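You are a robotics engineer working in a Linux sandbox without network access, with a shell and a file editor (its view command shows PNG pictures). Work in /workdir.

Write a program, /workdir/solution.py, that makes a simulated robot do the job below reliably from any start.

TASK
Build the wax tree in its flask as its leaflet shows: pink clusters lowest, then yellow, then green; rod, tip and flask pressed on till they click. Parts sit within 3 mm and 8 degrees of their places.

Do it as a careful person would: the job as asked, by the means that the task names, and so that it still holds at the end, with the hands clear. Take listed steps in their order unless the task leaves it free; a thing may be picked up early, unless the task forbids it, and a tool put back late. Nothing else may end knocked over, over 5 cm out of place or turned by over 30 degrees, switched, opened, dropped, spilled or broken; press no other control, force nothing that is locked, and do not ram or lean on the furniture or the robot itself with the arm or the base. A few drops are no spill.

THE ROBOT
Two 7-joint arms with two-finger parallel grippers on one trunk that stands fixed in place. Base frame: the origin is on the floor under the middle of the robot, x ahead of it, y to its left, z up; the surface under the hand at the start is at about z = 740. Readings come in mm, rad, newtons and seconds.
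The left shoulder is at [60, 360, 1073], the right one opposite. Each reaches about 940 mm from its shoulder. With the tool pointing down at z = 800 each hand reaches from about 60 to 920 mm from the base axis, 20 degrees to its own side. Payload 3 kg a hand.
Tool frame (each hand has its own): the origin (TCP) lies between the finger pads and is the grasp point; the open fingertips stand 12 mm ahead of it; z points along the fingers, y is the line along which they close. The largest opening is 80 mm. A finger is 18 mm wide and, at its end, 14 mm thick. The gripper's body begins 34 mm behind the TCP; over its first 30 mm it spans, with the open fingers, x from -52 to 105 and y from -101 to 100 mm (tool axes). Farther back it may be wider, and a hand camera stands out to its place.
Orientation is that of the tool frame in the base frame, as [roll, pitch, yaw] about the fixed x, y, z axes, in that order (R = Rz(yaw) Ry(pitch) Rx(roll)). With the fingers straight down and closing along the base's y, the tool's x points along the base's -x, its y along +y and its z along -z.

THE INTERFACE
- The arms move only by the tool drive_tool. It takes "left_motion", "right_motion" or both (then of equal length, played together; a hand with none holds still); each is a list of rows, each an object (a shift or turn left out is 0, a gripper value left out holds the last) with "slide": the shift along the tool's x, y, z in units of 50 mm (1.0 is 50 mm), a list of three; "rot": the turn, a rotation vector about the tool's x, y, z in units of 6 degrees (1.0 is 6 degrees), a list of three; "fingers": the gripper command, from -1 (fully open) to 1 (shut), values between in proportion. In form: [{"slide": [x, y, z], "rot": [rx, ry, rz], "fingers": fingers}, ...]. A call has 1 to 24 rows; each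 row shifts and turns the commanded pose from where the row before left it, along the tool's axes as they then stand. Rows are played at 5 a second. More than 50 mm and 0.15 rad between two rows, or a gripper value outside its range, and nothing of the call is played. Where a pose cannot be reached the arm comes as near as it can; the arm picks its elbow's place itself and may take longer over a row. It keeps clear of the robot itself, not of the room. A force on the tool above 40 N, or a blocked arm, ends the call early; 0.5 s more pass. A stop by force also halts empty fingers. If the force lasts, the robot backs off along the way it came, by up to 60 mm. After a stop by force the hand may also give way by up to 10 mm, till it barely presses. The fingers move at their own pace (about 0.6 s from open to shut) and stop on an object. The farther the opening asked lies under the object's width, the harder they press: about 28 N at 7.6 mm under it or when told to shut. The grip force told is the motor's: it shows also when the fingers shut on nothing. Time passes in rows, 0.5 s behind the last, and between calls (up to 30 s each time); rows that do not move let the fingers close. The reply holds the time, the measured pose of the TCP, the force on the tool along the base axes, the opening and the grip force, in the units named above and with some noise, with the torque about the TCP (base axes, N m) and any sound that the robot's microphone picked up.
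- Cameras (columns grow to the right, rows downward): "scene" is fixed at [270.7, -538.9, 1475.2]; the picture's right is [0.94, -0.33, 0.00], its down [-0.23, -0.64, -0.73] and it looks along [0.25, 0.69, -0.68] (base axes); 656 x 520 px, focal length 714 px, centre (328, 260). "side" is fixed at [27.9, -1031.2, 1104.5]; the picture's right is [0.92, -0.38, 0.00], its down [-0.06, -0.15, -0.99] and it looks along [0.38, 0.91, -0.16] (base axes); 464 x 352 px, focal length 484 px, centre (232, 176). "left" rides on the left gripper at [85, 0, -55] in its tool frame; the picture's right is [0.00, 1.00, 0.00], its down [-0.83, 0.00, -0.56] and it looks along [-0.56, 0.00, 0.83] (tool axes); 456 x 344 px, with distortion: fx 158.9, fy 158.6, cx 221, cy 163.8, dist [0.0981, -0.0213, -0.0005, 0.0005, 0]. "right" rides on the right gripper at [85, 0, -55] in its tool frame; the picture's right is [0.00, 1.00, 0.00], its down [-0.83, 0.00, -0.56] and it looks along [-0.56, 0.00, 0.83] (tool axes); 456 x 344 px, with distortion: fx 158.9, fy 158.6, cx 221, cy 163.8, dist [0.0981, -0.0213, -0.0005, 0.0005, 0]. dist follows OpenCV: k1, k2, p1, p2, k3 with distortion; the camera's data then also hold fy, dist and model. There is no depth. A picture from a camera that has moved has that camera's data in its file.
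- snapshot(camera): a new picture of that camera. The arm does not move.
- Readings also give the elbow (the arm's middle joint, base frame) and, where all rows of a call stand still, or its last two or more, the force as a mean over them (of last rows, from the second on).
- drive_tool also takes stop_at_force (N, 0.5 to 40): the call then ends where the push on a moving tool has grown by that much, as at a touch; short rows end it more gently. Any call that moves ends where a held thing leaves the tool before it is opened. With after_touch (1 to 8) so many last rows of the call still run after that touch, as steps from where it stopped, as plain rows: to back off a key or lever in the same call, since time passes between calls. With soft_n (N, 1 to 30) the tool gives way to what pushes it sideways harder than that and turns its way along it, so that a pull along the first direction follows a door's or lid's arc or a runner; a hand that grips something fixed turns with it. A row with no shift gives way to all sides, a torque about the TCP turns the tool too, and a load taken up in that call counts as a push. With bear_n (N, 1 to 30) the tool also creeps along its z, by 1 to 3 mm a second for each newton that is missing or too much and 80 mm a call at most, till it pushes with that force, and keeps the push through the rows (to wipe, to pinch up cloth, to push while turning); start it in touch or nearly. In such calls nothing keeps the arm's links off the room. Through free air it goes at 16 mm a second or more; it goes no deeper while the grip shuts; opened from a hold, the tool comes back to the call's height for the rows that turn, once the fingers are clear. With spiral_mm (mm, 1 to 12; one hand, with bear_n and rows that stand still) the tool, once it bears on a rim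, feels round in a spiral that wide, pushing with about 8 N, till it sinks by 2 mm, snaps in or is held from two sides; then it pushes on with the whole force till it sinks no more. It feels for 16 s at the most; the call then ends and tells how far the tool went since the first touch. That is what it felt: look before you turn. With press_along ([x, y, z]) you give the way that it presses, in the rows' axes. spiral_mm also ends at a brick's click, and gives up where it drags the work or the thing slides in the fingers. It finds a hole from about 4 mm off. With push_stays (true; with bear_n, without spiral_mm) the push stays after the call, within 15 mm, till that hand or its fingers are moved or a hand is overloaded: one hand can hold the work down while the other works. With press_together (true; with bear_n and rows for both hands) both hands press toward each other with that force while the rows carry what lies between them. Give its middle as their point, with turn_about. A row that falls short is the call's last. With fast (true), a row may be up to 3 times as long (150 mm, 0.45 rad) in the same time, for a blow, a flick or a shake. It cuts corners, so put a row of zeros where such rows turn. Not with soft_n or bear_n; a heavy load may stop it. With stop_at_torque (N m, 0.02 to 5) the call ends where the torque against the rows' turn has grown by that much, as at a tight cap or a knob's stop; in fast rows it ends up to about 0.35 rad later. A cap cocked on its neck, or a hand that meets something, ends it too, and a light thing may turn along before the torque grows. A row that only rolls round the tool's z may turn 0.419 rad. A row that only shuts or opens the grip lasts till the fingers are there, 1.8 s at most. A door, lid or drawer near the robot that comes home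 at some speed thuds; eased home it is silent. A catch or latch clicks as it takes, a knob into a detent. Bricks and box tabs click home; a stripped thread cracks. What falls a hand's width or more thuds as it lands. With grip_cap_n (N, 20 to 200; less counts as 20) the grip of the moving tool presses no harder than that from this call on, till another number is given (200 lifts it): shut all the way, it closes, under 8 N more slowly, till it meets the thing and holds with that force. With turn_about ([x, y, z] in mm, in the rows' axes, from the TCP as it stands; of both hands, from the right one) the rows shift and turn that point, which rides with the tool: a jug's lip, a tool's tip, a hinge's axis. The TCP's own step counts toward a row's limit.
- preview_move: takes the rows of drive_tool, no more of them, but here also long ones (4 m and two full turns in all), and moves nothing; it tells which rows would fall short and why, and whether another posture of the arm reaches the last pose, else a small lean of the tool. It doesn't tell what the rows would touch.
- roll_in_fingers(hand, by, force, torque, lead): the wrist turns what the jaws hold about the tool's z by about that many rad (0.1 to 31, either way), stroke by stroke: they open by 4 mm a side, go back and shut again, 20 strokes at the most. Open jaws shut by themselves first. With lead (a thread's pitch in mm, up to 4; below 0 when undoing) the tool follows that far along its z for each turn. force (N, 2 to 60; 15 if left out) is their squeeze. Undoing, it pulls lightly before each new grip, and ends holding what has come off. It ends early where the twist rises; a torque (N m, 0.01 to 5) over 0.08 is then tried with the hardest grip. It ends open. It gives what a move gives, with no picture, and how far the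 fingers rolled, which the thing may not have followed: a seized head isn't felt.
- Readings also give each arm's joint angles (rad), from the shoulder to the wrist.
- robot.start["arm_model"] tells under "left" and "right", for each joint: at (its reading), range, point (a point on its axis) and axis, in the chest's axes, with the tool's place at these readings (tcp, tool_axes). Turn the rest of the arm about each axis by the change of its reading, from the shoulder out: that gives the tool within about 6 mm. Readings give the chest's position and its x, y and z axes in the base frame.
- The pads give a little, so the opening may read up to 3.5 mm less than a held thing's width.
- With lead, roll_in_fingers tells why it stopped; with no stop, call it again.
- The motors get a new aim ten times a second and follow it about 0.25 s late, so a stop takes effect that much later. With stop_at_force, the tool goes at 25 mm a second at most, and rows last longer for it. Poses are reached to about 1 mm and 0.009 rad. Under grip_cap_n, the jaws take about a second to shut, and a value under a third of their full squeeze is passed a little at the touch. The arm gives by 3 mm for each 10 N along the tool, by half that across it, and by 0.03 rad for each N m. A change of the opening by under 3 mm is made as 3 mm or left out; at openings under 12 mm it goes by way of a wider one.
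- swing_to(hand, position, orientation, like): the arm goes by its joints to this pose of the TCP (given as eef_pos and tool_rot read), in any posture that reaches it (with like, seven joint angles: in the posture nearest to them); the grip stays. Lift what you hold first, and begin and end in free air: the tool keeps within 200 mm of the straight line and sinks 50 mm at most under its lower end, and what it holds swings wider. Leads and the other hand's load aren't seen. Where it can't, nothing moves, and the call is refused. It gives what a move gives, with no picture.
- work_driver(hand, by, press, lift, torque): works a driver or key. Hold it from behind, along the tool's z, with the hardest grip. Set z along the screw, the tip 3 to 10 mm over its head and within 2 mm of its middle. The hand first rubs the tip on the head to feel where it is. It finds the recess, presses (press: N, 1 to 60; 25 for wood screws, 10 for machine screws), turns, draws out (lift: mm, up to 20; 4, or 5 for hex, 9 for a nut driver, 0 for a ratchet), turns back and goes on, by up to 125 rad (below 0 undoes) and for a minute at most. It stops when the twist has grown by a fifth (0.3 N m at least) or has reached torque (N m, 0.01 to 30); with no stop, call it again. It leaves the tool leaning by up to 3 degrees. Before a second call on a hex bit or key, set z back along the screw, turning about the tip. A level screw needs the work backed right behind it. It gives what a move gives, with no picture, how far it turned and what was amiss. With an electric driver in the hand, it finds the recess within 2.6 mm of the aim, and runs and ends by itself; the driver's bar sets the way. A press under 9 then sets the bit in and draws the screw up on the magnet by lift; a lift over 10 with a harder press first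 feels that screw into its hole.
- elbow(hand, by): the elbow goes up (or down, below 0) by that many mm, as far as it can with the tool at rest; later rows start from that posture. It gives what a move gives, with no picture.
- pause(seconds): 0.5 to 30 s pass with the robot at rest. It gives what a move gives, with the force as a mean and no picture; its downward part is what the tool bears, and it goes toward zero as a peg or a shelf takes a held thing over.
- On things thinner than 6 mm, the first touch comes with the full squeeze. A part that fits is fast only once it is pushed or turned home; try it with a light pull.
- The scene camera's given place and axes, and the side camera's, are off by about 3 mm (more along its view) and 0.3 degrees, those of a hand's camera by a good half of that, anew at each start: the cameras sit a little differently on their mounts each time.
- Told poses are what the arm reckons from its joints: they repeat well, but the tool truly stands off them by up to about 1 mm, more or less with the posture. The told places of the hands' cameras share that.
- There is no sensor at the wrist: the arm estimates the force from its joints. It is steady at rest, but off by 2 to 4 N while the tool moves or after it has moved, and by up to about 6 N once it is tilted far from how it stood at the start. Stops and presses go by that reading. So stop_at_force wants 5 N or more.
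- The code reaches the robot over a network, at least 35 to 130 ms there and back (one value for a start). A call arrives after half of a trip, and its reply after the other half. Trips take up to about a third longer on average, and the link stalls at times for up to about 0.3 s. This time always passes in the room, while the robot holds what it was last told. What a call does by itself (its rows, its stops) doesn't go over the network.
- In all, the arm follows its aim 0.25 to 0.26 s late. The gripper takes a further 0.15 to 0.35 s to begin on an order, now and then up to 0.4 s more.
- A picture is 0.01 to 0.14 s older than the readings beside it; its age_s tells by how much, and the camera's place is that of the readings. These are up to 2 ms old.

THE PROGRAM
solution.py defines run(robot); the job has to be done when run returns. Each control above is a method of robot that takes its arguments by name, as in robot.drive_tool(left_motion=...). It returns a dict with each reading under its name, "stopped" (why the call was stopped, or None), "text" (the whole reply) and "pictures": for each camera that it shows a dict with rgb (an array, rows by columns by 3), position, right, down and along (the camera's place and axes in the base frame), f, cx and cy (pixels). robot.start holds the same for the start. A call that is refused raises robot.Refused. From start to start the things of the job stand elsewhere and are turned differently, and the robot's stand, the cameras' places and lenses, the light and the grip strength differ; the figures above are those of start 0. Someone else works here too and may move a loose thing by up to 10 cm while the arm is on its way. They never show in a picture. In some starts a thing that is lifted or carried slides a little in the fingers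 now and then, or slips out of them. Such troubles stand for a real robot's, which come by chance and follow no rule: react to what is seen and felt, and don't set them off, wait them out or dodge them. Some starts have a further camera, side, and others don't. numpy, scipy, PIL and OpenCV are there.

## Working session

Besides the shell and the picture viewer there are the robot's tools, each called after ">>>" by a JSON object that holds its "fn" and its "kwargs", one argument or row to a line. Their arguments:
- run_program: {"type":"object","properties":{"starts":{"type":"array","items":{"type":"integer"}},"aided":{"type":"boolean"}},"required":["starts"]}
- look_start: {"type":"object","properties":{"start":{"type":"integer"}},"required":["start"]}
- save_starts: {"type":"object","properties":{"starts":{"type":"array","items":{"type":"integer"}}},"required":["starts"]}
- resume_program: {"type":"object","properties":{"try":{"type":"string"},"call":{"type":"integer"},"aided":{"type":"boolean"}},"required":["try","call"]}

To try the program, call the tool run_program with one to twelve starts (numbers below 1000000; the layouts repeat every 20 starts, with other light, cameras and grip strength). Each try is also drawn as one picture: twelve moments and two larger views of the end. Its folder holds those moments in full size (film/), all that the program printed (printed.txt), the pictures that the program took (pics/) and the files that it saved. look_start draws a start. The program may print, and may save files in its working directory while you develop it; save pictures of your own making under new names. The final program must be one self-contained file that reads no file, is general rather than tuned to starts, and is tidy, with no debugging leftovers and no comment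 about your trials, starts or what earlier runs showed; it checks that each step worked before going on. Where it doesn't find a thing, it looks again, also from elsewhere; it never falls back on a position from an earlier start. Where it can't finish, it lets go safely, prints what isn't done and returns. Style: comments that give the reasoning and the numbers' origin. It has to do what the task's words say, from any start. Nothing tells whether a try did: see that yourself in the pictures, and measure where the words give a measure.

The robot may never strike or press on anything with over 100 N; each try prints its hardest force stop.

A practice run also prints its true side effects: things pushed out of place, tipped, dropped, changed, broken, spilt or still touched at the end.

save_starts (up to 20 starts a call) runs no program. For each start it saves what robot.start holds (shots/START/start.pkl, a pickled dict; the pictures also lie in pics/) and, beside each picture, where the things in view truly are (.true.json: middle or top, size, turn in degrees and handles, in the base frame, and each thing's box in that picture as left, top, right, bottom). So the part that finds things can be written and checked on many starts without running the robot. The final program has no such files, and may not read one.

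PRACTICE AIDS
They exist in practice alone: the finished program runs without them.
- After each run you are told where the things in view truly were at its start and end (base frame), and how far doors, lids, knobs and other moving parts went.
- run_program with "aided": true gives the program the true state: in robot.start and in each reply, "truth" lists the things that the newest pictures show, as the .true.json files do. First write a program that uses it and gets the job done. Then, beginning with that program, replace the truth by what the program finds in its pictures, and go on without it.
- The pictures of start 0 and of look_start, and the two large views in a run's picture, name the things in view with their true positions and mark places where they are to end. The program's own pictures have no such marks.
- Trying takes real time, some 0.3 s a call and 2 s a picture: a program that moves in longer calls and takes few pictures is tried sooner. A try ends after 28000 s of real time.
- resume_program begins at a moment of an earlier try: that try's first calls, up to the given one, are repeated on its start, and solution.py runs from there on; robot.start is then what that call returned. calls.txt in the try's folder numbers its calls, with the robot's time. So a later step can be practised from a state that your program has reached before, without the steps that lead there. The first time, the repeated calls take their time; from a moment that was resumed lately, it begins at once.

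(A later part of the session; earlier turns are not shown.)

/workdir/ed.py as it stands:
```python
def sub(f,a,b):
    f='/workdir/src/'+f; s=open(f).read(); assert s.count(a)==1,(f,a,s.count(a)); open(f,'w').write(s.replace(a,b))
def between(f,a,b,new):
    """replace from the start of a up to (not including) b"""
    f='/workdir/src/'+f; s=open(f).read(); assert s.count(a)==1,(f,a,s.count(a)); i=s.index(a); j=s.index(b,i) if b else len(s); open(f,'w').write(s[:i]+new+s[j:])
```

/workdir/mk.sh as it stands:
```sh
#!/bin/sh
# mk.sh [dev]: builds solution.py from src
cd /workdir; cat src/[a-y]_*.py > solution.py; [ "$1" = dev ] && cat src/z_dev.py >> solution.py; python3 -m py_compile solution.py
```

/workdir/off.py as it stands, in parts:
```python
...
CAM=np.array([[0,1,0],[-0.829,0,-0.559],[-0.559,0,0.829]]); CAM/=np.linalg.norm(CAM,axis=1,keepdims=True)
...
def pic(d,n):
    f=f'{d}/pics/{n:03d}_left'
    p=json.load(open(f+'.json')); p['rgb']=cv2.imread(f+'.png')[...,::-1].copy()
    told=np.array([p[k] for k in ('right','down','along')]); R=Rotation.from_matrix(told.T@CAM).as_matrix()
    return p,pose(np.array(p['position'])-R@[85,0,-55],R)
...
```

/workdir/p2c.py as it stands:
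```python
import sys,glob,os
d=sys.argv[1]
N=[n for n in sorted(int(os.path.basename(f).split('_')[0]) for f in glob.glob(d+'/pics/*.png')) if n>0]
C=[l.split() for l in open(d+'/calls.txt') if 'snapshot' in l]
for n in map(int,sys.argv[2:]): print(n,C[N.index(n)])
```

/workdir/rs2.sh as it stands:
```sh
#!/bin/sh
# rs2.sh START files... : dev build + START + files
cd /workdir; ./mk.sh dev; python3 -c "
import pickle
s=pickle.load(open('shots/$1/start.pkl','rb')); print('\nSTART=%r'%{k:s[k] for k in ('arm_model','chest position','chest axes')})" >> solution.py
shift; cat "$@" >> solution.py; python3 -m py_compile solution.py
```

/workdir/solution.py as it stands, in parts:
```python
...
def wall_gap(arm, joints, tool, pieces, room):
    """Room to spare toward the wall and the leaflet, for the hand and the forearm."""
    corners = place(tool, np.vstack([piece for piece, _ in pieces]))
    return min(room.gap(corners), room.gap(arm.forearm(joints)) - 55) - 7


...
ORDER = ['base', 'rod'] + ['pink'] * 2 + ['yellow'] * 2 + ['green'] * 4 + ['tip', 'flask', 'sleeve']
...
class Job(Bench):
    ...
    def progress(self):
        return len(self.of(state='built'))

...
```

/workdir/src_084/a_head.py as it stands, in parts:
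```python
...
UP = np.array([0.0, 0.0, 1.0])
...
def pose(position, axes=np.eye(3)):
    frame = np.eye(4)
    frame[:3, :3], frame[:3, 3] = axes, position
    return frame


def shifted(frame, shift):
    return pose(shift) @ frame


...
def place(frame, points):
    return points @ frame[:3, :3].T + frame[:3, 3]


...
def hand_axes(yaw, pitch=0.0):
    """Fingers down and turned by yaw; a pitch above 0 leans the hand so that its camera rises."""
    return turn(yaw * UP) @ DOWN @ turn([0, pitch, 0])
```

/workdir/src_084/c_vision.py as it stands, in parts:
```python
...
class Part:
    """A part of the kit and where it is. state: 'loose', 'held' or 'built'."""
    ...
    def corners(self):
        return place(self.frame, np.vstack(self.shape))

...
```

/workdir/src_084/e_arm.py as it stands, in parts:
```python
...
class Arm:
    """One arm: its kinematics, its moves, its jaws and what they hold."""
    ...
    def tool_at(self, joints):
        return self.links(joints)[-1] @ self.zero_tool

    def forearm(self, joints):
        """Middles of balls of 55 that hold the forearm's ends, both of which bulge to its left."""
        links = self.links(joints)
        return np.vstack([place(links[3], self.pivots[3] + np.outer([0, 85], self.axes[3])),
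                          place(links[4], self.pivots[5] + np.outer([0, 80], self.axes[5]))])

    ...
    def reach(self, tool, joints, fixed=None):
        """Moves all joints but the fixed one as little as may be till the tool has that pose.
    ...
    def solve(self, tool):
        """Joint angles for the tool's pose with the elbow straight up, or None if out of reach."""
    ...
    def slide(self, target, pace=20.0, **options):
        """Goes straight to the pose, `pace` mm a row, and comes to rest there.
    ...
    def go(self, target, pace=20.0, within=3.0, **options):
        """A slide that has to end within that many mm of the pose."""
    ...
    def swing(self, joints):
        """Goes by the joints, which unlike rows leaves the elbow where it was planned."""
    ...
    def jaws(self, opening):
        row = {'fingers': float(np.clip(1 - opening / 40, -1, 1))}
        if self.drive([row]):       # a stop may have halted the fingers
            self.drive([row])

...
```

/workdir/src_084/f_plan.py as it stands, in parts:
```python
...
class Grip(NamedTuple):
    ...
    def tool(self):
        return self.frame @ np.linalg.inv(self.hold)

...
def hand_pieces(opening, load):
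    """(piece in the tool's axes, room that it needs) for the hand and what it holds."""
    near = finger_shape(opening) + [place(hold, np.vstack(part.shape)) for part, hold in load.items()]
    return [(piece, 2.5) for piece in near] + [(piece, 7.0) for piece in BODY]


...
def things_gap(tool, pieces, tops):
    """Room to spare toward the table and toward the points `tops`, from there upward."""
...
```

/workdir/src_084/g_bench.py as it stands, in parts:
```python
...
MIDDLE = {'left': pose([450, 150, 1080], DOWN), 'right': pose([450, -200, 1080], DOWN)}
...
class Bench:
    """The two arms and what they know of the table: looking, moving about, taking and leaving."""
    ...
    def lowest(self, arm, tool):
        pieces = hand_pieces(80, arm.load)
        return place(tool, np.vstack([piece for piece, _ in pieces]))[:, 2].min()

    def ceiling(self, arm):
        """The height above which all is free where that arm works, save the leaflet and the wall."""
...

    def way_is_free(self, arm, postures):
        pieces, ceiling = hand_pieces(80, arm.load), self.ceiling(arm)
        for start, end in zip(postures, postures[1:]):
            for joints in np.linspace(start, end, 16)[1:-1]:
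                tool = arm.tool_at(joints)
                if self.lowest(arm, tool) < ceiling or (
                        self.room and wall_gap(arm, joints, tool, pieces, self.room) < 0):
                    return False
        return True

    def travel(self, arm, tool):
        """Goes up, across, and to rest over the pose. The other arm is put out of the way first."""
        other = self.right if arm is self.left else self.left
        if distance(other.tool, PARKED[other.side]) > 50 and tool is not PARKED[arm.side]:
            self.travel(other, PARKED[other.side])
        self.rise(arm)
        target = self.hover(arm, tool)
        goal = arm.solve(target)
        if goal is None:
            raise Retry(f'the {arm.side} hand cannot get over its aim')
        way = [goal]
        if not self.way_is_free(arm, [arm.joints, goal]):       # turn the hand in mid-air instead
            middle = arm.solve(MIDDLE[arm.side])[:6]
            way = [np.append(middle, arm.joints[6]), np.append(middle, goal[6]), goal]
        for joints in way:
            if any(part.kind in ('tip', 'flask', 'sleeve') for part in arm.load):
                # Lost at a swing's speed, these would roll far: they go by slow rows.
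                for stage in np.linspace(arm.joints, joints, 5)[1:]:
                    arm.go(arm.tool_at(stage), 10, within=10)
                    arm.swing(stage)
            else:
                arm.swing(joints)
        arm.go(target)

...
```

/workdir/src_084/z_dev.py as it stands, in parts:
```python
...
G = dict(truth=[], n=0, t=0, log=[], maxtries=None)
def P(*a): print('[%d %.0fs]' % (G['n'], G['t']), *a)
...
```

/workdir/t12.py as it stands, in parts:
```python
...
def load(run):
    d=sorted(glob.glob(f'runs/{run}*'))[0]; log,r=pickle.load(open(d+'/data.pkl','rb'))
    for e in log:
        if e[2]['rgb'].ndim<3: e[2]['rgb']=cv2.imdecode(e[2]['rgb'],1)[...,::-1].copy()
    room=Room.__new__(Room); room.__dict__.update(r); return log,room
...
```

>>> {"fn": "resume_program", "kwargs": {
  "try": "084_start1053",
  "call": 742,
  "aided": true
}}

```text
start 1053: the program ran to its end; ended at 1143 s after 10 calls; force stops 0; side effects: none; picture: runs/087_start1053/film.png
truly, at the start (base frame, mm): sprue base middle [742.0, 116.0, 748.0], turned 166.0 degrees; bead cluster middle [859.0, 30.0, 746.0], turned 4.0 degrees; bead cluster middle [645.0, 445.0, 746.0], turned -44.0 degrees; disc cluster middle [611.0, 179.0, 746.0], turned 131.0 degrees; disc cluster middle [836.0, 108.0, 746.0], turned -65.0 degrees; earring cluster middle [762.0, 296.0, 746.0], turned -159.0 degrees; earring cluster middle [586.0, 325.0, 746.0], turned 63.0 degrees; earring cluster middle [680.0, 288.0, 746.0], turned 5.0 degrees; earring cluster middle [850.0, 177.0, 746.0], turned -52.0 degrees; flask sleeve middle [637.0, 44.0, 757.0], turned 88.0 degrees; sprue rod middle [755.0, 20.0, 805.0], turned -90.0 degrees; wax tip middle [617.0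, 119.0, 747.0], turned -172.0 degrees; casting flask middle [591.0, -81.0, 770.0], turned -51.0 degrees; hatch panel middle [740.0, -263.0, 786.0], turned 180.0 degrees; end plate middle [608.0, -280.0, 753.0], turned -90.0 degrees; barrel panel middle [740.0, -305.0, 786.0], turned 0.0 degrees
truly, at the end (base frame, mm): sprue base middle [530.0, 129.0, 748.0], turned 166.0 degrees; bead cluster middle [530.0, 129.0, 776.0], turned -136.0 degrees; bead cluster middle [530.0, 129.0, 766.0], turned -43.0 degrees; disc cluster middle [530.0, 129.0, 787.0], turned -43.0 degrees; disc cluster middle [530.0, 129.0, 798.0], turned 47.0 degrees; earring cluster middle [530.0, 129.0, 810.0], turned -43.0 degrees; earring cluster middle [531.0, 129.0, 832.0], turned 137.0 degrees; earring cluster middle [531.0, 129.0, 821.0], turned -135.0 degrees; earring cluster middle [530.0, 129.0, 843.0], turned 46.0 degrees; flask sleeve middle [637.0, 44.0, 757.0], turned 88.0 degrees; wax tip middle [530.0, 129.0, 857.0], turned 129.0 degrees; casting flask middle [642.0, 167.0, 803.0], turned -120.0 degrees; wax tree leaflet middle [1012.0, 147.0, 873.0], turned -88.0 degrees; bearing bush middle [508.0, -425.0, 748.0], turned -90.0 degrees
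stopped in row 3 (left hand): the force on the tool changed by as much as was asked; the commanded pose now lies on the row's line
0 [642.5 168.1 855.5] [0.35, 0.61, -0.71] 59.7 36.4 [([642.0, 168.0, 804.0], 179, [740.0, 867.0])]
0 [642.5 168.1 855.5] [0.35, 0.61, -0.71] 59.7 36.4 [([643.0, 168.0, 804.0], 179, [740.0, 867.0])]
1138.9 [642.  168.9 855.3] [0.35, 0.61, -0.71] 79.5 0.1 [([642.0, 167.0, 803.0], 180, [740.0, 866.0])]
[5 1140s]    slide 0 10 [0.0, 0.0, 30.0] [0.2, 0.1, -0.2] 0.0
1140.5 [641.8 168.8 885.5] [0.35, 0.61, -0.71] 79.5 0.1 [([642.0, 167.0, 803.0], 180, [740.0, 866.0])]
1141.7 [641.8 168.8 885.5] [0.35, 0.61, -0.71] 79.5 0.1 [([642.0, 167.0, 803.0], 180, [740.0, 866.0])]
1143.0 [641.8 168.8 885.5] [0.35, 0.61, -0.71] 79.5 0.1 [([642.0, 167.0, 803.0], 180, [740.0, 866.0])]
[10 1143s] cpu 0
```

```bash
cd /workdir && cat > e16.py <<'E'

G['all'] = 1
def _run(robot):
    arm = Arm(robot, 'left')
    print(robot.start['text'][-260:].replace('\n', ' | ')[-129:])
    def T(cam='scene'):
        r = robot.snapshot(camera=cam)
        print(arm.tool[:3, 3], arm.tool[:3, 2].round(2).tolist(), arm.opening, [(t['centre'], t['tilt'], t['foot_top_z']) for t in r['truth'] if t['name'].startswith('casting')])
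    print(arm.joints.round(3).tolist())
    T(); robot.pause(seconds=0.5); T()
def verdict(): pass
class J: room = None
G['job'] = J
E
./rs2.sh 1053 e16.py
```

```text
(no output)
```

>>> {"fn": "resume_program", "kwargs": {
  "try": "084_start1053",
  "call": 746,
  "aided": true
}}

```text
start 1053: the program ran to its end; ended at 1146 s after 3 calls; force stops 0; side effects: none; picture: runs/088_start1053/film.png
truly, at the start (base frame, mm): sprue base middle [742.0, 116.0, 748.0], turned 166.0 degrees; bead cluster middle [859.0, 30.0, 746.0], turned 4.0 degrees; bead cluster middle [645.0, 445.0, 746.0], turned -44.0 degrees; disc cluster middle [611.0, 179.0, 746.0], turned 131.0 degrees; disc cluster middle [836.0, 108.0, 746.0], turned -65.0 degrees; earring cluster middle [762.0, 296.0, 746.0], turned -159.0 degrees; earring cluster middle [586.0, 325.0, 746.0], turned 63.0 degrees; earring cluster middle [680.0, 288.0, 746.0], turned 5.0 degrees; earring cluster middle [850.0, 177.0, 746.0], turned -52.0 degrees; flask sleeve middle [637.0, 44.0, 757.0], turned 88.0 degrees; sprue rod middle [755.0, 20.0, 805.0], turned -90.0 degrees; wax tip middle [617.0, 119.0, 747.0], turned -172.0 degrees; casting flask middle [591.0, -81.0, 770.0], turned -51.0 degrees; hatch panel middle [740.0, -263.0, 786.0], turned 180.0 degrees; end plate middle [608.0, -280.0, 753.0], turned -90.0 degrees; barrel panel middle [740.0, -305.0, 786.0], turned 0.0 degrees
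truly, at the end (base frame, mm): sprue base middle [530.0, 129.0, 748.0], turned 166.0 degrees; bead cluster middle [530.0, 129.0, 776.0], turned -136.0 degrees; bead cluster middle [530.0, 129.0, 766.0], turned -43.0 degrees; disc cluster middle [530.0, 129.0, 787.0], turned -43.0 degrees; disc cluster middle [530.0, 129.0, 798.0], turned 47.0 degrees; earring cluster middle [530.0, 129.0, 810.0], turned -43.0 degrees; earring cluster middle [531.0, 129.0, 832.0], turned 137.0 degrees; earring cluster middle [531.0, 129.0, 821.0], turned -135.0 degrees; earring cluster middle [530.0, 129.0, 843.0], turned 46.0 degrees; flask sleeve middle [637.0, 44.0, 757.0], turned 88.0 degrees; wax tip middle [530.0, 129.0, 857.0], turned 129.0 degrees; casting flask middle [642.0, 167.0, 803.0], turned -120.0 degrees; bearing bush middle [508.0, -425.0, 748.0], turned -90.0 degrees
0, -273.0, 1321.1] | chest position: [-0.2, 0.2, 1072.9] | chest axes: [[1.0, 0.0001, 0.0], [-0.0001, 1.0, 0.0], [0.0, 0.0, 1.0]]
[0.508, -0.321, -0.014, 2.391, 0.0, 1.073, 1.471]
[ 449.7  150.3 1080.3] [-0.0, -0.0, -1.0] 79.5 [([642.0, 167.0, 803.0], 180, [740.0, 866.0])]
[ 449.7  150.3 1080.3] [-0.0, -0.0, -1.0] 79.5 [([642.0, 167.0, 803.0], 180, [740.0, 866.0])]
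[3 1146s] cpu 0
```

>>> {"fn": "resume_program", "kwargs": {
  "try": "084_start1053",
  "call": 748,
  "aided": true
}}

```text
start 1053: the program ran to its end; ended at 1149 s after 3 calls; force stops 0; side effects: none; picture: runs/089_start1053/film.png
truly, at the start (base frame, mm): sprue base middle [742.0, 116.0, 748.0], turned 166.0 degrees; bead cluster middle [859.0, 30.0, 746.0], turned 4.0 degrees; bead cluster middle [645.0, 445.0, 746.0], turned -44.0 degrees; disc cluster middle [611.0, 179.0, 746.0], turned 131.0 degrees; disc cluster middle [836.0, 108.0, 746.0], turned -65.0 degrees; earring cluster middle [762.0, 296.0, 746.0], turned -159.0 degrees; earring cluster middle [586.0, 325.0, 746.0], turned 63.0 degrees; earring cluster middle [680.0, 288.0, 746.0], turned 5.0 degrees; earring cluster middle [850.0, 177.0, 746.0], turned -52.0 degrees; flask sleeve middle [637.0, 44.0, 757.0], turned 88.0 degrees; sprue rod middle [755.0, 20.0, 805.0], turned -90.0 degrees; wax tip middle [617.0, 119.0, 747.0], turned -172.0 degrees; casting flask middle [591.0, -81.0, 770.0], turned -51.0 degrees; hatch panel middle [740.0, -263.0, 786.0], turned 180.0 degrees; end plate middle [608.0, -280.0, 753.0], turned -90.0 degrees; barrel panel middle [740.0, -305.0, 786.0], turned 0.0 degrees
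truly, at the end (base frame, mm): sprue base middle [530.0, 129.0, 748.0], turned 166.0 degrees; bead cluster middle [530.0, 129.0, 776.0], turned -136.0 degrees; bead cluster middle [530.0, 129.0, 766.0], turned -43.0 degrees; disc cluster middle [530.0, 129.0, 787.0], turned -43.0 degrees; disc cluster middle [530.0, 129.0, 798.0], turned 47.0 degrees; earring cluster middle [530.0, 129.0, 810.0], turned -43.0 degrees; earring cluster middle [531.0, 129.0, 832.0], turned 137.0 degrees; earring cluster middle [531.0, 129.0, 821.0], turned -135.0 degrees; earring cluster middle [530.0, 129.0, 843.0], turned 46.0 degrees; flask sleeve middle [637.0, 44.0, 757.0], turned 88.0 degrees; wax tip middle [530.0, 129.0, 857.0], turned 129.0 degrees; casting flask middle [642.0, 167.0, 803.0], turned -120.0 degrees; wax tree leaflet middle [1012.0, 147.0, 873.0], turned -88.0 degrees; bearing bush middle [508.0, -425.0, 748.0], turned -90.0 degrees
.0, 1321.1] | chest position: [-0.0, 0.3, 1072.9] | chest axes: [[1.0, -0.0001, 0.0], [0.0001, 1.0, -0.0001], [0.0, 0.0001, 1.0]]
[0.335, 0.4, -0.023, 1.972, 0.016, 0.77, 1.358]
[644.1 170.7 907.4] [0.0, -0.0, -1.0] 79.5 [([642.0, 167.0, 803.0], 180, [740.0, 866.0])]
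[644.1 170.7 907.4] [0.0, -0.0, -1.0] 79.5 [([642.0, 167.0, 803.0], 180, [740.0, 866.0])]
[3 1148s] cpu 0
```

>>> {"fn": "resume_program", "kwargs": {
  "try": "084_start1053",
  "call": 753,
  "aided": true
}}

```text
start 1053: the program ran to its end; ended at 1154 s after 3 calls; force stops 0; side effects: none; picture: runs/090_start1053/film.png
truly, at the start (base frame, mm): sprue base middle [742.0, 116.0, 748.0], turned 166.0 degrees; bead cluster middle [859.0, 30.0, 746.0], turned 4.0 degrees; bead cluster middle [645.0, 445.0, 746.0], turned -44.0 degrees; disc cluster middle [611.0, 179.0, 746.0], turned 131.0 degrees; disc cluster middle [836.0, 108.0, 746.0], turned -65.0 degrees; earring cluster middle [762.0, 296.0, 746.0], turned -159.0 degrees; earring cluster middle [586.0, 325.0, 746.0], turned 63.0 degrees; earring cluster middle [680.0, 288.0, 746.0], turned 5.0 degrees; earring cluster middle [850.0, 177.0, 746.0], turned -52.0 degrees; flask sleeve middle [637.0, 44.0, 757.0], turned 88.0 degrees; sprue rod middle [755.0, 20.0, 805.0], turned -90.0 degrees; wax tip middle [617.0, 119.0, 747.0], turned -172.0 degrees; casting flask middle [591.0, -81.0, 770.0], turned -51.0 degrees; hatch panel middle [740.0, -263.0, 786.0], turned 180.0 degrees; end plate middle [608.0, -280.0, 753.0], turned -90.0 degrees; barrel panel middle [740.0, -305.0, 786.0], turned 0.0 degrees
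truly, at the end (base frame, mm): sprue base middle [530.0, 129.0, 748.0], turned 166.0 degrees; bead cluster middle [530.0, 129.0, 776.0], turned -136.0 degrees; bead cluster middle [530.0, 129.0, 766.0], turned -43.0 degrees; disc cluster middle [530.0, 129.0, 787.0], turned -43.0 degrees; disc cluster middle [530.0, 129.0, 798.0], turned 47.0 degrees; earring cluster middle [530.0, 129.0, 810.0], turned -43.0 degrees; earring cluster middle [531.0, 129.0, 832.0], turned 137.0 degrees; earring cluster middle [531.0, 129.0, 821.0], turned -135.0 degrees; earring cluster middle [530.0, 129.0, 843.0], turned 46.0 degrees; flask sleeve middle [637.0, 44.0, 757.0], turned 88.0 degrees; wax tip middle [530.0, 129.0, 857.0], turned 129.0 degrees; casting flask middle [642.0, 167.0, 803.0], turned -120.0 degrees; bearing bush middle [508.0, -425.0, 748.0], turned -90.0 degrees
taken
[0.056, -0.323, -0.007, 2.442, 0.016, 1.372, 0.044]
[ 420.2  339.3 1044.7] [-0.34, -0.0, -0.94] 79.5 [([642.0, 167.0, 803.0], 180, [740.0, 866.0])]
[ 420.2  339.3 1044.7] [-0.34, -0.0, -0.94] 79.5 [([642.0, 167.0, 803.0], 180, [740.0, 866.0])]
[3 1153s] cpu 0
```

```bash
cd /workdir && ls runs/084_start1053 runs/090_start1053 runs/090_start1053/pics runs/090_start1053/film; head -3 runs/090_start1053/calls.txt; tail -22 runs/090_start1053/calls.txt | tr '\n' ';'; python3 - <<'E'
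from off import *
for n in (776,784,789,809,812):
    p,t=pic('runs/084_start1053',n); print(n,t[:3,3].round(1),{k:p[k] for k in p if k in('age_s','time')})
E
grep -l "left the tool" runs/*/printed.txt | wc -l; grep -h "left the tool" runs/0[5-8]*/printed.txt | sed 's/; the comm.*//; s/(left hand): the held thing left the tool//' | sort | uniq -c
```

```text
runs/084_start1053:
calls.txt
film
film.png
pics
printed.txt
solution.py

runs/090_start1053:
calls.txt
data.pkl
film
film.png
log.txt
pics
printed.txt
solution.py

runs/090_start1053/film:
00_1145s.png
01_1145s.png
02_1152s.png
03_1152s.png
04_1152s.png
05_1152s.png
06_1154s.png
07_1154s.png
08_1154s.png
09_1154s.png
10_1154s.png
11_1154s.png

runs/090_start1053/pics:
817_left.json
817_left.png
818_scene.json
818_scene.png
820_scene.json
820_scene.png
1 2.5 s swing_to
2 3.6 s drive_tool
3 5.1 s swing_to
735 1127.7 s drive_tool;736 1129.1 s drive_tool;737 1130.5 s drive_tool;738 1132.0 s drive_tool;739 1133.4 s drive_tool;740 1134.8 s drive_tool;741 1136.2 s drive_tool;742 1137.5 s drive_tool;743 1138.7 s drive_tool;744 1140.1 s drive_tool;745 1141.3 s drive_tool;746 1144.9 s swing_to;747 1145.9 s swing_to;748 1147.2 s swing_to;749 1148.2 s drive_tool;750 1148.3 s snapshot;751 1151.0 s swing_to;752 1152.0 s drive_tool;753 1152.1 s snapshot;754 1152.2 s snapshot;755 1153.4 s pause;756 1153.5 s snapshot;776 [689.7 250.7 932. ] {'age_s': 0.05}
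784 [714.7 294.8 912. ] {'age_s': 0.03}
789 [714.4 294.1 828.1] {'age_s': 0.049}
809 [643.2 168.8 909.1] {'age_s': 0.05}
812 [ 418.9  340.3 1045.6] {'age_s': 0.05}
52
      2 Step 1 (base): stopped 
      1 Step 1 (base): stopped in row 2 
      1 Step 1 (base): stopped in row 5 
      3 Step 1 (base): stopped in row 6 
      1 Step 11 (tip): stopped in row 4 
      1 Step 11 (tip): stopped in row 5 
      1 Step 11 (tip): stopped in row 6 
      1 Step 12 (flask): stopped in row 10 
      1 Step 12 (flask): stopped in row 3 
     11 Step 12 (flask): stopped in row 4 
      6 Step 12 (flask): stopped in row 5 
      1 Step 12 (flask): stopped in row 5 (right hand): the held thing left the tool
      3 Step 12 (flask): stopped in row 6 
      1 Step 12 (flask): stopped in row 8 (right hand): the held thing left the tool
      1 Step 13 (sleeve): stopped in row 13 
      2 Step 13 (sleeve): stopped in row 4 
      2 Step 13 (sleeve): stopped in row 5 
      1 Step 13 (sleeve): stopped in row 6 
      1 Step 2 (rod): stopped in row 4 
      1 Step 2 (rod): stopped in row 6 
      1 Step 2 (rod): stopped in row 7 
      1 Step 2 (rod): stopped in row 8 
```

```bash
cd /workdir && diff <(head -753 runs/084_start1053/calls.txt) <(head -753 runs/090_start1053/calls.txt) | head -4; sed -n 748p runs/089_start1053/calls.txt; cat > t59.py <<'E'
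from off import *
import pickle
class R: start=pickle.load(open('shots/1053/start.pkl','rb'))
arm=Arm(R,'left'); mid=arm.solve(MIDDLE['left'])
rows=[]
for d in sorted(glob.glob('runs/084_*')+glob.glob('runs/07[278]_start10*')):
    N=[(int(os.path.basename(f).split('_')[0]),f) for f in glob.glob(d+'/pics/*.png')]; N=sorted(n for n in N if n[0]>0)
    C=[l.split() for l in open(d+'/calls.txt')]; S=[i for i,c in enumerate(C) if c[3]=='snapshot']
    if len(S)!=len(N): continue
    for (n,f),i in zip(N,S):
        if 'left' in f and [c[3] for c in C[i-5:i]]==['drive_tool','swing_to','swing_to','swing_to','drive_tool']:
            p=json.load(open(f[:-4]+'.json')); told=np.array([p[k] for k in ('right','down','along')]); Rm=Rotation.from_matrix(told.T@CAM).as_matrix()
            t=pose(np.array(p['position'])-Rm@[85,0,-55],Rm); j=arm.solve(t)
            if j is not None and t[1,3]<250: rows.append((np.abs(j-mid)[:6].max(),float(C[i-2][1])-float(C[i-3][1]),d[5:],i-1))
rows.sort(); A=np.array([r[:2] for r in rows]); k=stats.theilslopes(A[:,1],A[:,0],method='joint'); res=A[:,1]-k[0]*A[:,0]-k[1]
print(len(rows),k[:2],np.percentile(res,[1,10,50,90,95,99]).round(2))
for r,e in zip(rows,res):
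    if e>.3: print('%.2f %.1f'%r[:2],*r[2:],'%.2f'%e)
E
python3 t59.py
```

```text
748,753c748,753
< 748 1147.8 s swing_to
< 749 1148.9 s drive_tool
< 750 1149.0 s snapshot
748 1147.2 s swing_to
46 (np.float64(1.4357464753392113), np.float64(0.862766552928695)) [-0.2  -0.16 -0.    0.11  0.13  0.21]
```

```bash
cd /workdir && cat >> t59.py <<'E'
print('; '.join('%.2f %.1f %s'%(r[0],r[1],r[2][-4:]) for r in rows))
E
python3 t59.py | fold -w 200
```

```text
46 (np.float64(1.4357464753392113), np.float64(0.862766552928695)) [-0.2  -0.16 -0.    0.11  0.13  0.21]
0.42 1.5 1054; 0.43 1.5 1044; 0.44 1.4 1057; 0.44 1.5 1034; 0.45 1.3 1058; 0.45 1.5 1049; 0.45 1.5 1046; 0.45 1.4 1047; 0.45 1.5 1024; 0.47 1.5 1035; 0.47 1.5 1055; 0.48 1.4 1037; 0.49 1.8 1033; 0.49 
1.6 1053; 0.49 1.4 1049; 0.49 1.5 1051; 0.50 1.4 1031; 0.51 1.5 1049; 0.51 1.6 1047; 0.53 1.7 1059; 0.55 1.7 1036; 0.56 1.7 1056; 0.57 1.7 1049; 0.57 1.7 1059; 0.57 1.7 1039; 0.58 1.8 1029; 0.62 1.7 1
048; 0.70 2.0 1047; 0.71 2.0 1044; 0.72 2.0 1033; 0.72 1.9 1053; 0.72 1.9 1059; 0.73 2.1 1024; 0.75 2.0 1039; 0.78 2.0 1041; 0.78 2.0 1039; 0.78 2.1 1021; 0.89 2.1 1049; 0.91 2.1 1029; 0.91 2.0 1039; 
0.93 2.3 1047; 0.96 2.1 1049; 0.98 2.1 1029; 0.99 2.2 1059; 1.00 2.1 1038; 1.11 2.3 1058
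```

```bash
cd /workdir; printf 'def run(robot):\n    print(robot.start["left_eef_pos"] if "left_eef_pos" in robot.start else "")\n    robot.snapshot(camera="scene")\n' > solution.py
```

```text
(no output)
```

>>> {"fn": "resume_program", "kwargs": {
  "try": "084_start1053",
  "call": 749,
  "aided": false
}}

```text
start 1053: the program ran to its end; ended at 1148 s after 1 calls; force stops 0; side effects: none; picture: runs/091_start1053/film.png
truly, at the start (base frame, mm): sprue base middle [742.0, 116.0, 748.0], turned 166.0 degrees; bead cluster middle [859.0, 30.0, 746.0], turned 4.0 degrees; bead cluster middle [645.0, 445.0, 746.0], turned -44.0 degrees; disc cluster middle [611.0, 179.0, 746.0], turned 131.0 degrees; disc cluster middle [836.0, 108.0, 746.0], turned -65.0 degrees; earring cluster middle [762.0, 296.0, 746.0], turned -159.0 degrees; earring cluster middle [586.0, 325.0, 746.0], turned 63.0 degrees; earring cluster middle [680.0, 288.0, 746.0], turned 5.0 degrees; earring cluster middle [850.0, 177.0, 746.0], turned -52.0 degrees; flask sleeve middle [637.0, 44.0, 757.0], turned 88.0 degrees; sprue rod middle [755.0, 20.0, 805.0], turned -90.0 degrees; wax tip middle [617.0, 119.0, 747.0], turned -172.0 degrees; casting flask middle [591.0, -81.0, 770.0], turned -51.0 degrees; hatch panel middle [740.0, -263.0, 786.0], turned 180.0 degrees; end plate middle [608.0, -280.0, 753.0], turned -90.0 degrees; barrel panel middle [740.0, -305.0, 786.0], turned 0.0 degrees
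truly, at the end (base frame, mm): sprue base middle [530.0, 129.0, 748.0], turned 166.0 degrees; bead cluster middle [530.0, 129.0, 776.0], turned -136.0 degrees; bead cluster middle [530.0, 129.0, 766.0], turned -43.0 degrees; disc cluster middle [530.0, 129.0, 787.0], turned -43.0 degrees; disc cluster middle [530.0, 129.0, 798.0], turned 47.0 degrees; earring cluster middle [530.0, 129.0, 810.0], turned -43.0 degrees; earring cluster middle [531.0, 129.0, 832.0], turned 137.0 degrees; earring cluster middle [531.0, 129.0, 821.0], turned -135.0 degrees; earring cluster middle [530.0, 129.0, 843.0], turned 46.0 degrees; flask sleeve middle [637.0, 44.0, 757.0], turned 88.0 degrees; wax tip middle [530.0, 129.0, 857.0], turned 129.0 degrees; casting flask middle [642.0, 167.0, 803.0], turned -120.0 degrees; wax tree leaflet middle [1012.0, 147.0, 873.0], turned -88.0 degrees; bearing bush middle [508.0, -425.0, 748.0], turned -90.0 degrees
[644.4, 169.6, 908.7]
```

```bash
cd /workdir && ./mk.sh; cmp solution.py solution_084.py; d=$(ls -d runs/*_start1053 | tail -1); echo $d; diff <(head -749 runs/084_start1053/calls.txt) <(head -749 $d/calls.txt) | head; ls $d/film
```

```text
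runs/091_start1053
748,749c748,749
< 748 1147.8 s swing_to
< 749 1148.9 s drive_tool
---
> 748 1147.2 s swing_to
> 749 1148.2 s drive_tool
00_1145s.png
01_1145s.png
02_1145s.png
03_1148s.png
04_1148s.png
05_1148s.png
06_1148s.png
07_1148s.png
08_1148s.png
09_1148s.png
10_1148s.png
11_1148s.png
```

```bash
cd /workdir && cat > e17.py <<'E'

G['all'] = 1
def _run(robot):
    arm = Arm(robot, 'left')
    def T(s, cam='scene'):
        r = robot.snapshot(camera=cam)
        print(s, G['t'], arm.tool[:3, 3], arm.joints.round(2).tolist(), [(t['centre'], t['tilt']) for t in r['truth'] if t['name'].startswith('casting')])
    arm.slide(shifted(arm.tool, -5 * UP), 2, stop_at_force=6)
    arm.jaws(80); arm.go(shifted(arm.tool, 30 * UP), 10); arm.go(shifted(arm.tool, 60 * UP), 30, within=8); T('up')
    target = pose([643.2, 168.8, 909.1], hand_axes(0)); target[:3, :3] = AX
    goal = arm.solve(target); middle = arm.solve(MIDDLE['left'])[:6]
    for j in [np.append(middle, arm.joints[6]), np.append(middle, goal[6]), goal]:
        t = G['t']; arm.swing(j); T('swing %.1f' % (G['t'] - t))
    arm.go(target); T('go', 'left')
    for _ in range(2): robot.pause(seconds=3); T('wait')
def verdict(): pass
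class J: room = None
G['job'] = J
E
python3 - <<'E' >> e17.py
from off import *
print('AX = np.array(%r)' % pic('runs/084_start1053',809)[1][:3,:3].tolist())
E
./rs2.sh 1053 e17.py
```

```text
(no output)
```

>>> {"fn": "resume_program", "kwargs": {
  "try": "084_start1053",
  "call": 741,
  "aided": true
}}

```text
start 1053: the program ran to its end; ended at 1157 s after 17 calls; force stops 0; side effects: none; picture: runs/092_start1053/film.png
truly, at the start (base frame, mm): sprue base middle [742.0, 116.0, 748.0], turned 166.0 degrees; bead cluster middle [859.0, 30.0, 746.0], turned 4.0 degrees; bead cluster middle [645.0, 445.0, 746.0], turned -44.0 degrees; disc cluster middle [611.0, 179.0, 746.0], turned 131.0 degrees; disc cluster middle [836.0, 108.0, 746.0], turned -65.0 degrees; earring cluster middle [762.0, 296.0, 746.0], turned -159.0 degrees; earring cluster middle [586.0, 325.0, 746.0], turned 63.0 degrees; earring cluster middle [680.0, 288.0, 746.0], turned 5.0 degrees; earring cluster middle [850.0, 177.0, 746.0], turned -52.0 degrees; flask sleeve middle [637.0, 44.0, 757.0], turned 88.0 degrees; sprue rod middle [755.0, 20.0, 805.0], turned -90.0 degrees; wax tip middle [617.0, 119.0, 747.0], turned -172.0 degrees; casting flask middle [591.0, -81.0, 770.0], turned -51.0 degrees; hatch panel middle [740.0, -263.0, 786.0], turned 180.0 degrees; end plate middle [608.0, -280.0, 753.0], turned -90.0 degrees; barrel panel middle [740.0, -305.0, 786.0], turned 0.0 degrees
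truly, at the end (base frame, mm): sprue base middle [530.0, 129.0, 748.0], turned 166.0 degrees; bead cluster middle [530.0, 129.0, 776.0], turned -136.0 degrees; bead cluster middle [530.0, 129.0, 766.0], turned -43.0 degrees; disc cluster middle [530.0, 129.0, 787.0], turned -43.0 degrees; disc cluster middle [530.0, 129.0, 798.0], turned 47.0 degrees; earring cluster middle [530.0, 129.0, 810.0], turned -43.0 degrees; earring cluster middle [531.0, 129.0, 832.0], turned 137.0 degrees; earring cluster middle [531.0, 129.0, 821.0], turned -135.0 degrees; earring cluster middle [530.0, 129.0, 843.0], turned 46.0 degrees; flask sleeve middle [637.0, 44.0, 757.0], turned 88.0 degrees; sprue rod middle [530.0, 129.0, 802.0], turned -90.0 degrees; wax tip middle [530.0, 129.0, 857.0], turned 129.0 degrees; casting flask middle [642.0, 167.0, 803.0], turned -120.0 degrees; wax tree leaflet middle [1012.0, 147.0, 873.0], turned -88.0 degrees; bearing bush middle [508.0, -425.0, 748.0], turned -90.0 degrees
[1 1138s] STOP drive_tool row 3 (left hand): changed by as much as was asked [642.5, 168.1, 855.5] [-0.4, -0.9, -5.3] 
[1 1138s]    slide 1 2 [0.0, 0.0, -5.0] [-0.3, -0.3, -4.7] 0.1
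[3 1140s]    slide 0 10 [0.0, 0.0, 30.0] [-0.1, -0.2, 0.1] 0.0
[4 1141s]    slide 0 30 [0.0, 0.0, 60.0] [0.2, 0.8, 0.0] 0.1
up 1141.3 [641.9 168.3 945.4] [1.61, 0.95, -1.26, 2.03, 0.16, 0.73, 1.47] [([642.0, 167.0, 803.0], 180)]
swing 3.2 1144.5 [ 449.6  150.  1080.1] [0.51, -0.32, -0.01, 2.4, -0.0, 1.07, 1.47] [([642.0, 167.0, 803.0], 180)]
swing 1.1 1145.6 [ 449.8  149.9 1079.8] [0.52, -0.32, -0.02, 2.39, -0.01, 1.07, 1.38] [([642.0, 167.0, 803.0], 180)]
swing 2.1 1147.7 [643.1 169.1 908.6] [0.34, 0.4, -0.02, 1.97, 0.01, 0.78, 1.37] [([642.0, 167.0, 803.0], 180)]
[12 1149s]    slide 0 20.0 [0.1, -0.3, 0.5] [0.2, -0.2, -0.2] 0.2
go 1148.9 [643.  169.  909.3] [0.34, 0.4, -0.02, 1.97, 0.01, 0.78, 1.37] [([642.0, 167.0, 803.0], 180)]
wait 1152.6 [643.  169.  909.3] [0.34, 0.4, -0.02, 1.97, 0.01, 0.78, 1.37] [([642.0, 167.0, 803.0], 180)]
wait 1156.4 [643.  169.  909.3] [0.34, 0.4, -0.02, 1.97, 0.01, 0.78, 1.37] [([642.0, 167.0, 803.0], 180)]
[17 1156s] cpu 0
```

```bash
cd /workdir && ./mk.sh && cat > t60.py <<'E'
from off import *
import pickle
np.set_printoptions(precision=0,suppress=True)
class R: start=pickle.load(open('shots/1053/start.pkl','rb'))
arm=Arm(R,'left'); mid=arm.solve(MIDDLE['left'])
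j=np.array([1.61,.95,-1.26,2.03,.16,.73,1.47]); t=arm.tool_at(j); t[2,3]=911; j=arm.reach(t,j); mid[6]=j[6]
flask=Part('flask',pose([642,167,740])).corners(); pieces=hand_pieces(80,{})
for q in np.linspace(j,mid,21)[:14]:
    t=arm.tool_at(q); P=place(t,np.vstack([p for p,_ in pieces]))
    print(t[:3,3],'lowest %.0f'%P[:,2].min(),'gap %.1f'%things_gap(t,[(p,0) for p,_ in pieces],flask),arm.forearm(q).round()[[0,1],:].tolist())
E
python3 t60.py
```

```text
[642. 170. 911.] lowest 866 gap 119.3 [[136.0, 79.0, 1221.0], [167.0, 123.0, 1288.0]]
[630. 182. 891.] lowest 854 gap 6.1 [[149.0, 91.0, 1236.0], [182.0, 140.0, 1297.0]]
[617. 189. 874.] lowest 845 gap -0.4 [[160.0, 105.0, 1250.0], [195.0, 158.0, 1307.0]]
[603. 193. 861.] lowest 840 gap 5.8 [[170.0, 119.0, 1264.0], [206.0, 176.0, 1315.0]]
[590. 194. 852.] lowest 830 gap -1.5 [[178.0, 135.0, 1277.0], [215.0, 196.0, 1324.0]]
[576. 191. 848.] lowest 824 gap -3.3 [[184.0, 151.0, 1291.0], [221.0, 215.0, 1332.0]]
[564. 187. 847.] lowest 822 gap -3.9 [[189.0, 168.0, 1303.0], [226.0, 235.0, 1339.0]]
[552. 181. 850.] lowest 825 gap -1.7 [[191.0, 185.0, 1316.0], [228.0, 256.0, 1346.0]]
[542. 174. 856.] lowest 831 gap 3.2 [[191.0, 203.0, 1327.0], [229.0, 276.0, 1353.0]]
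[532. 167. 866.] lowest 841 gap 12.3 [[190.0, 222.0, 1339.0], [227.0, 295.0, 1359.0]]
[524. 160. 879.] lowest 854 gap 23.4 [[186.0, 240.0, 1349.0], [223.0, 314.0, 1365.0]]
[516. 154. 894.] lowest 871 gap 157.7 [[180.0, 257.0, 1359.0], [217.0, 333.0, 1370.0]]
[509. 148. 912.] lowest 889 gap 177.5 [[172.0, 275.0, 1368.0], [209.0, 351.0, 1376.0]]
[502. 144. 932.] lowest 910 gap 199.4 [[162.0, 291.0, 1376.0], [199.0, 368.0, 1380.0]]
```

```bash
cd /workdir && cat > p_tmp.py <<'E'
from ed import *
between('g_bench.py',"    def way_is_free(","    def travel(",'''    def sags(self, arm, start, end):
        """Whether a swing between these postures takes hand or load under the ceiling."""
        postures = np.linspace(start, end, 16)[1:-1]
        return min(self.lowest(arm, arm.tool_at(joints)) for joints in postures) < self.ceiling(arm)

    def way_is_free(self, arm, start, end):
        pieces, postures = hand_pieces(80, arm.load), np.linspace(start, end, 16)[1:-1]
        return not self.sags(arm, start, end) and (self.room is None or all(
            wall_gap(arm, joints, arm.tool_at(joints), pieces, self.room) >= 0 for joints in postures))

    def raised(self, arm, joints, other):
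        """The lowest posture straight over this one from which a swing to the other does not sag.
        That matters where rows have left the elbow far out: it then sags by 60 mm and more."""
        while self.sags(arm, joints, other):
            higher = arm.reach(shifted(arm.tool_at(joints), 30 * UP), joints)
            if higher is None or arm.tool_at(higher)[2, 3] > arm.tool_at(other)[2, 3]:
                break
            joints = higher
        return joints

''')
sub('g_bench.py','''        if not self.way_is_free(arm, [arm.joints, goal]):       # turn the hand in mid-air instead
            middle = arm.solve(MIDDLE[arm.side])[:6]
            way = [np.append(middle, arm.joints[6]), np.append(middle, goal[6]), goal]
''','''        if not self.way_is_free(arm, arm.joints, goal):     # turn the hand in mid-air instead
            first, last = (np.append(arm.solve(MIDDLE[arm.side])[:6], end[6]) for end in (arm.joints, goal))
            if self.sags(arm, arm.joints, first):
                arm.slide(arm.tool_at(self.raised(arm, arm.joints, first)))
            way = [first, last, self.raised(arm, goal, last)]
''')
E
python3 p_tmp.py; grep -n way_is_free src/*.py; cat > e18.py <<'E'

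G['tail'] = 30
_sw = Arm.swing
def swing(self, joints):
    j = G['job']; Q = np.linspace(self.joints, joints, 16)[1:-1]; pieces = hand_pieces(80, self.load)
    sag = j.ceiling(self) - min(j.lowest(self, self.tool_at(q)) for q in Q)
    wall = min(wall_gap(self, q, self.tool_at(q), pieces, j.room) for q in Q) if j.room else 99
    sink = min(self.tool[2, 3], self.tool_at(joints)[2, 3]) - min(self.tool_at(q)[2, 3] for q in Q)
    if sag > 0 or wall < 0 or sink > 45: print('swing', G['n'], self.side[0], 'sag %.0f wall %.0f sink %.0f' % (sag, wall, sink), [p.kind for p in self.load], self.tool[:3, 3].round(), self.tool_at(joints)[:3, 3].round())
    _sw(self, joints)
Arm.swing = swing
_ra = Bench.raised
def raised(self, arm, joints, other):
    r = _ra(self, arm, joints, other); h = arm.tool_at(r)[2, 3] - arm.tool_at(joints)[2, 3]
    if h > 1: print('raised', G['n'], round(h), 'j2 %.1f' % joints[2], ORDER[self.progress()] if self.progress() < 13 else '')
    return r
Bench.raised = raised
E
./mk.sh dev && cat e18.py >> solution.py
```

```text
src/g_bench.py:72:    def way_is_free(self, arm, start, end):
src/g_bench.py:98:        if not self.way_is_free(arm, arm.joints, goal):     # turn the hand in mid-air instead
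```

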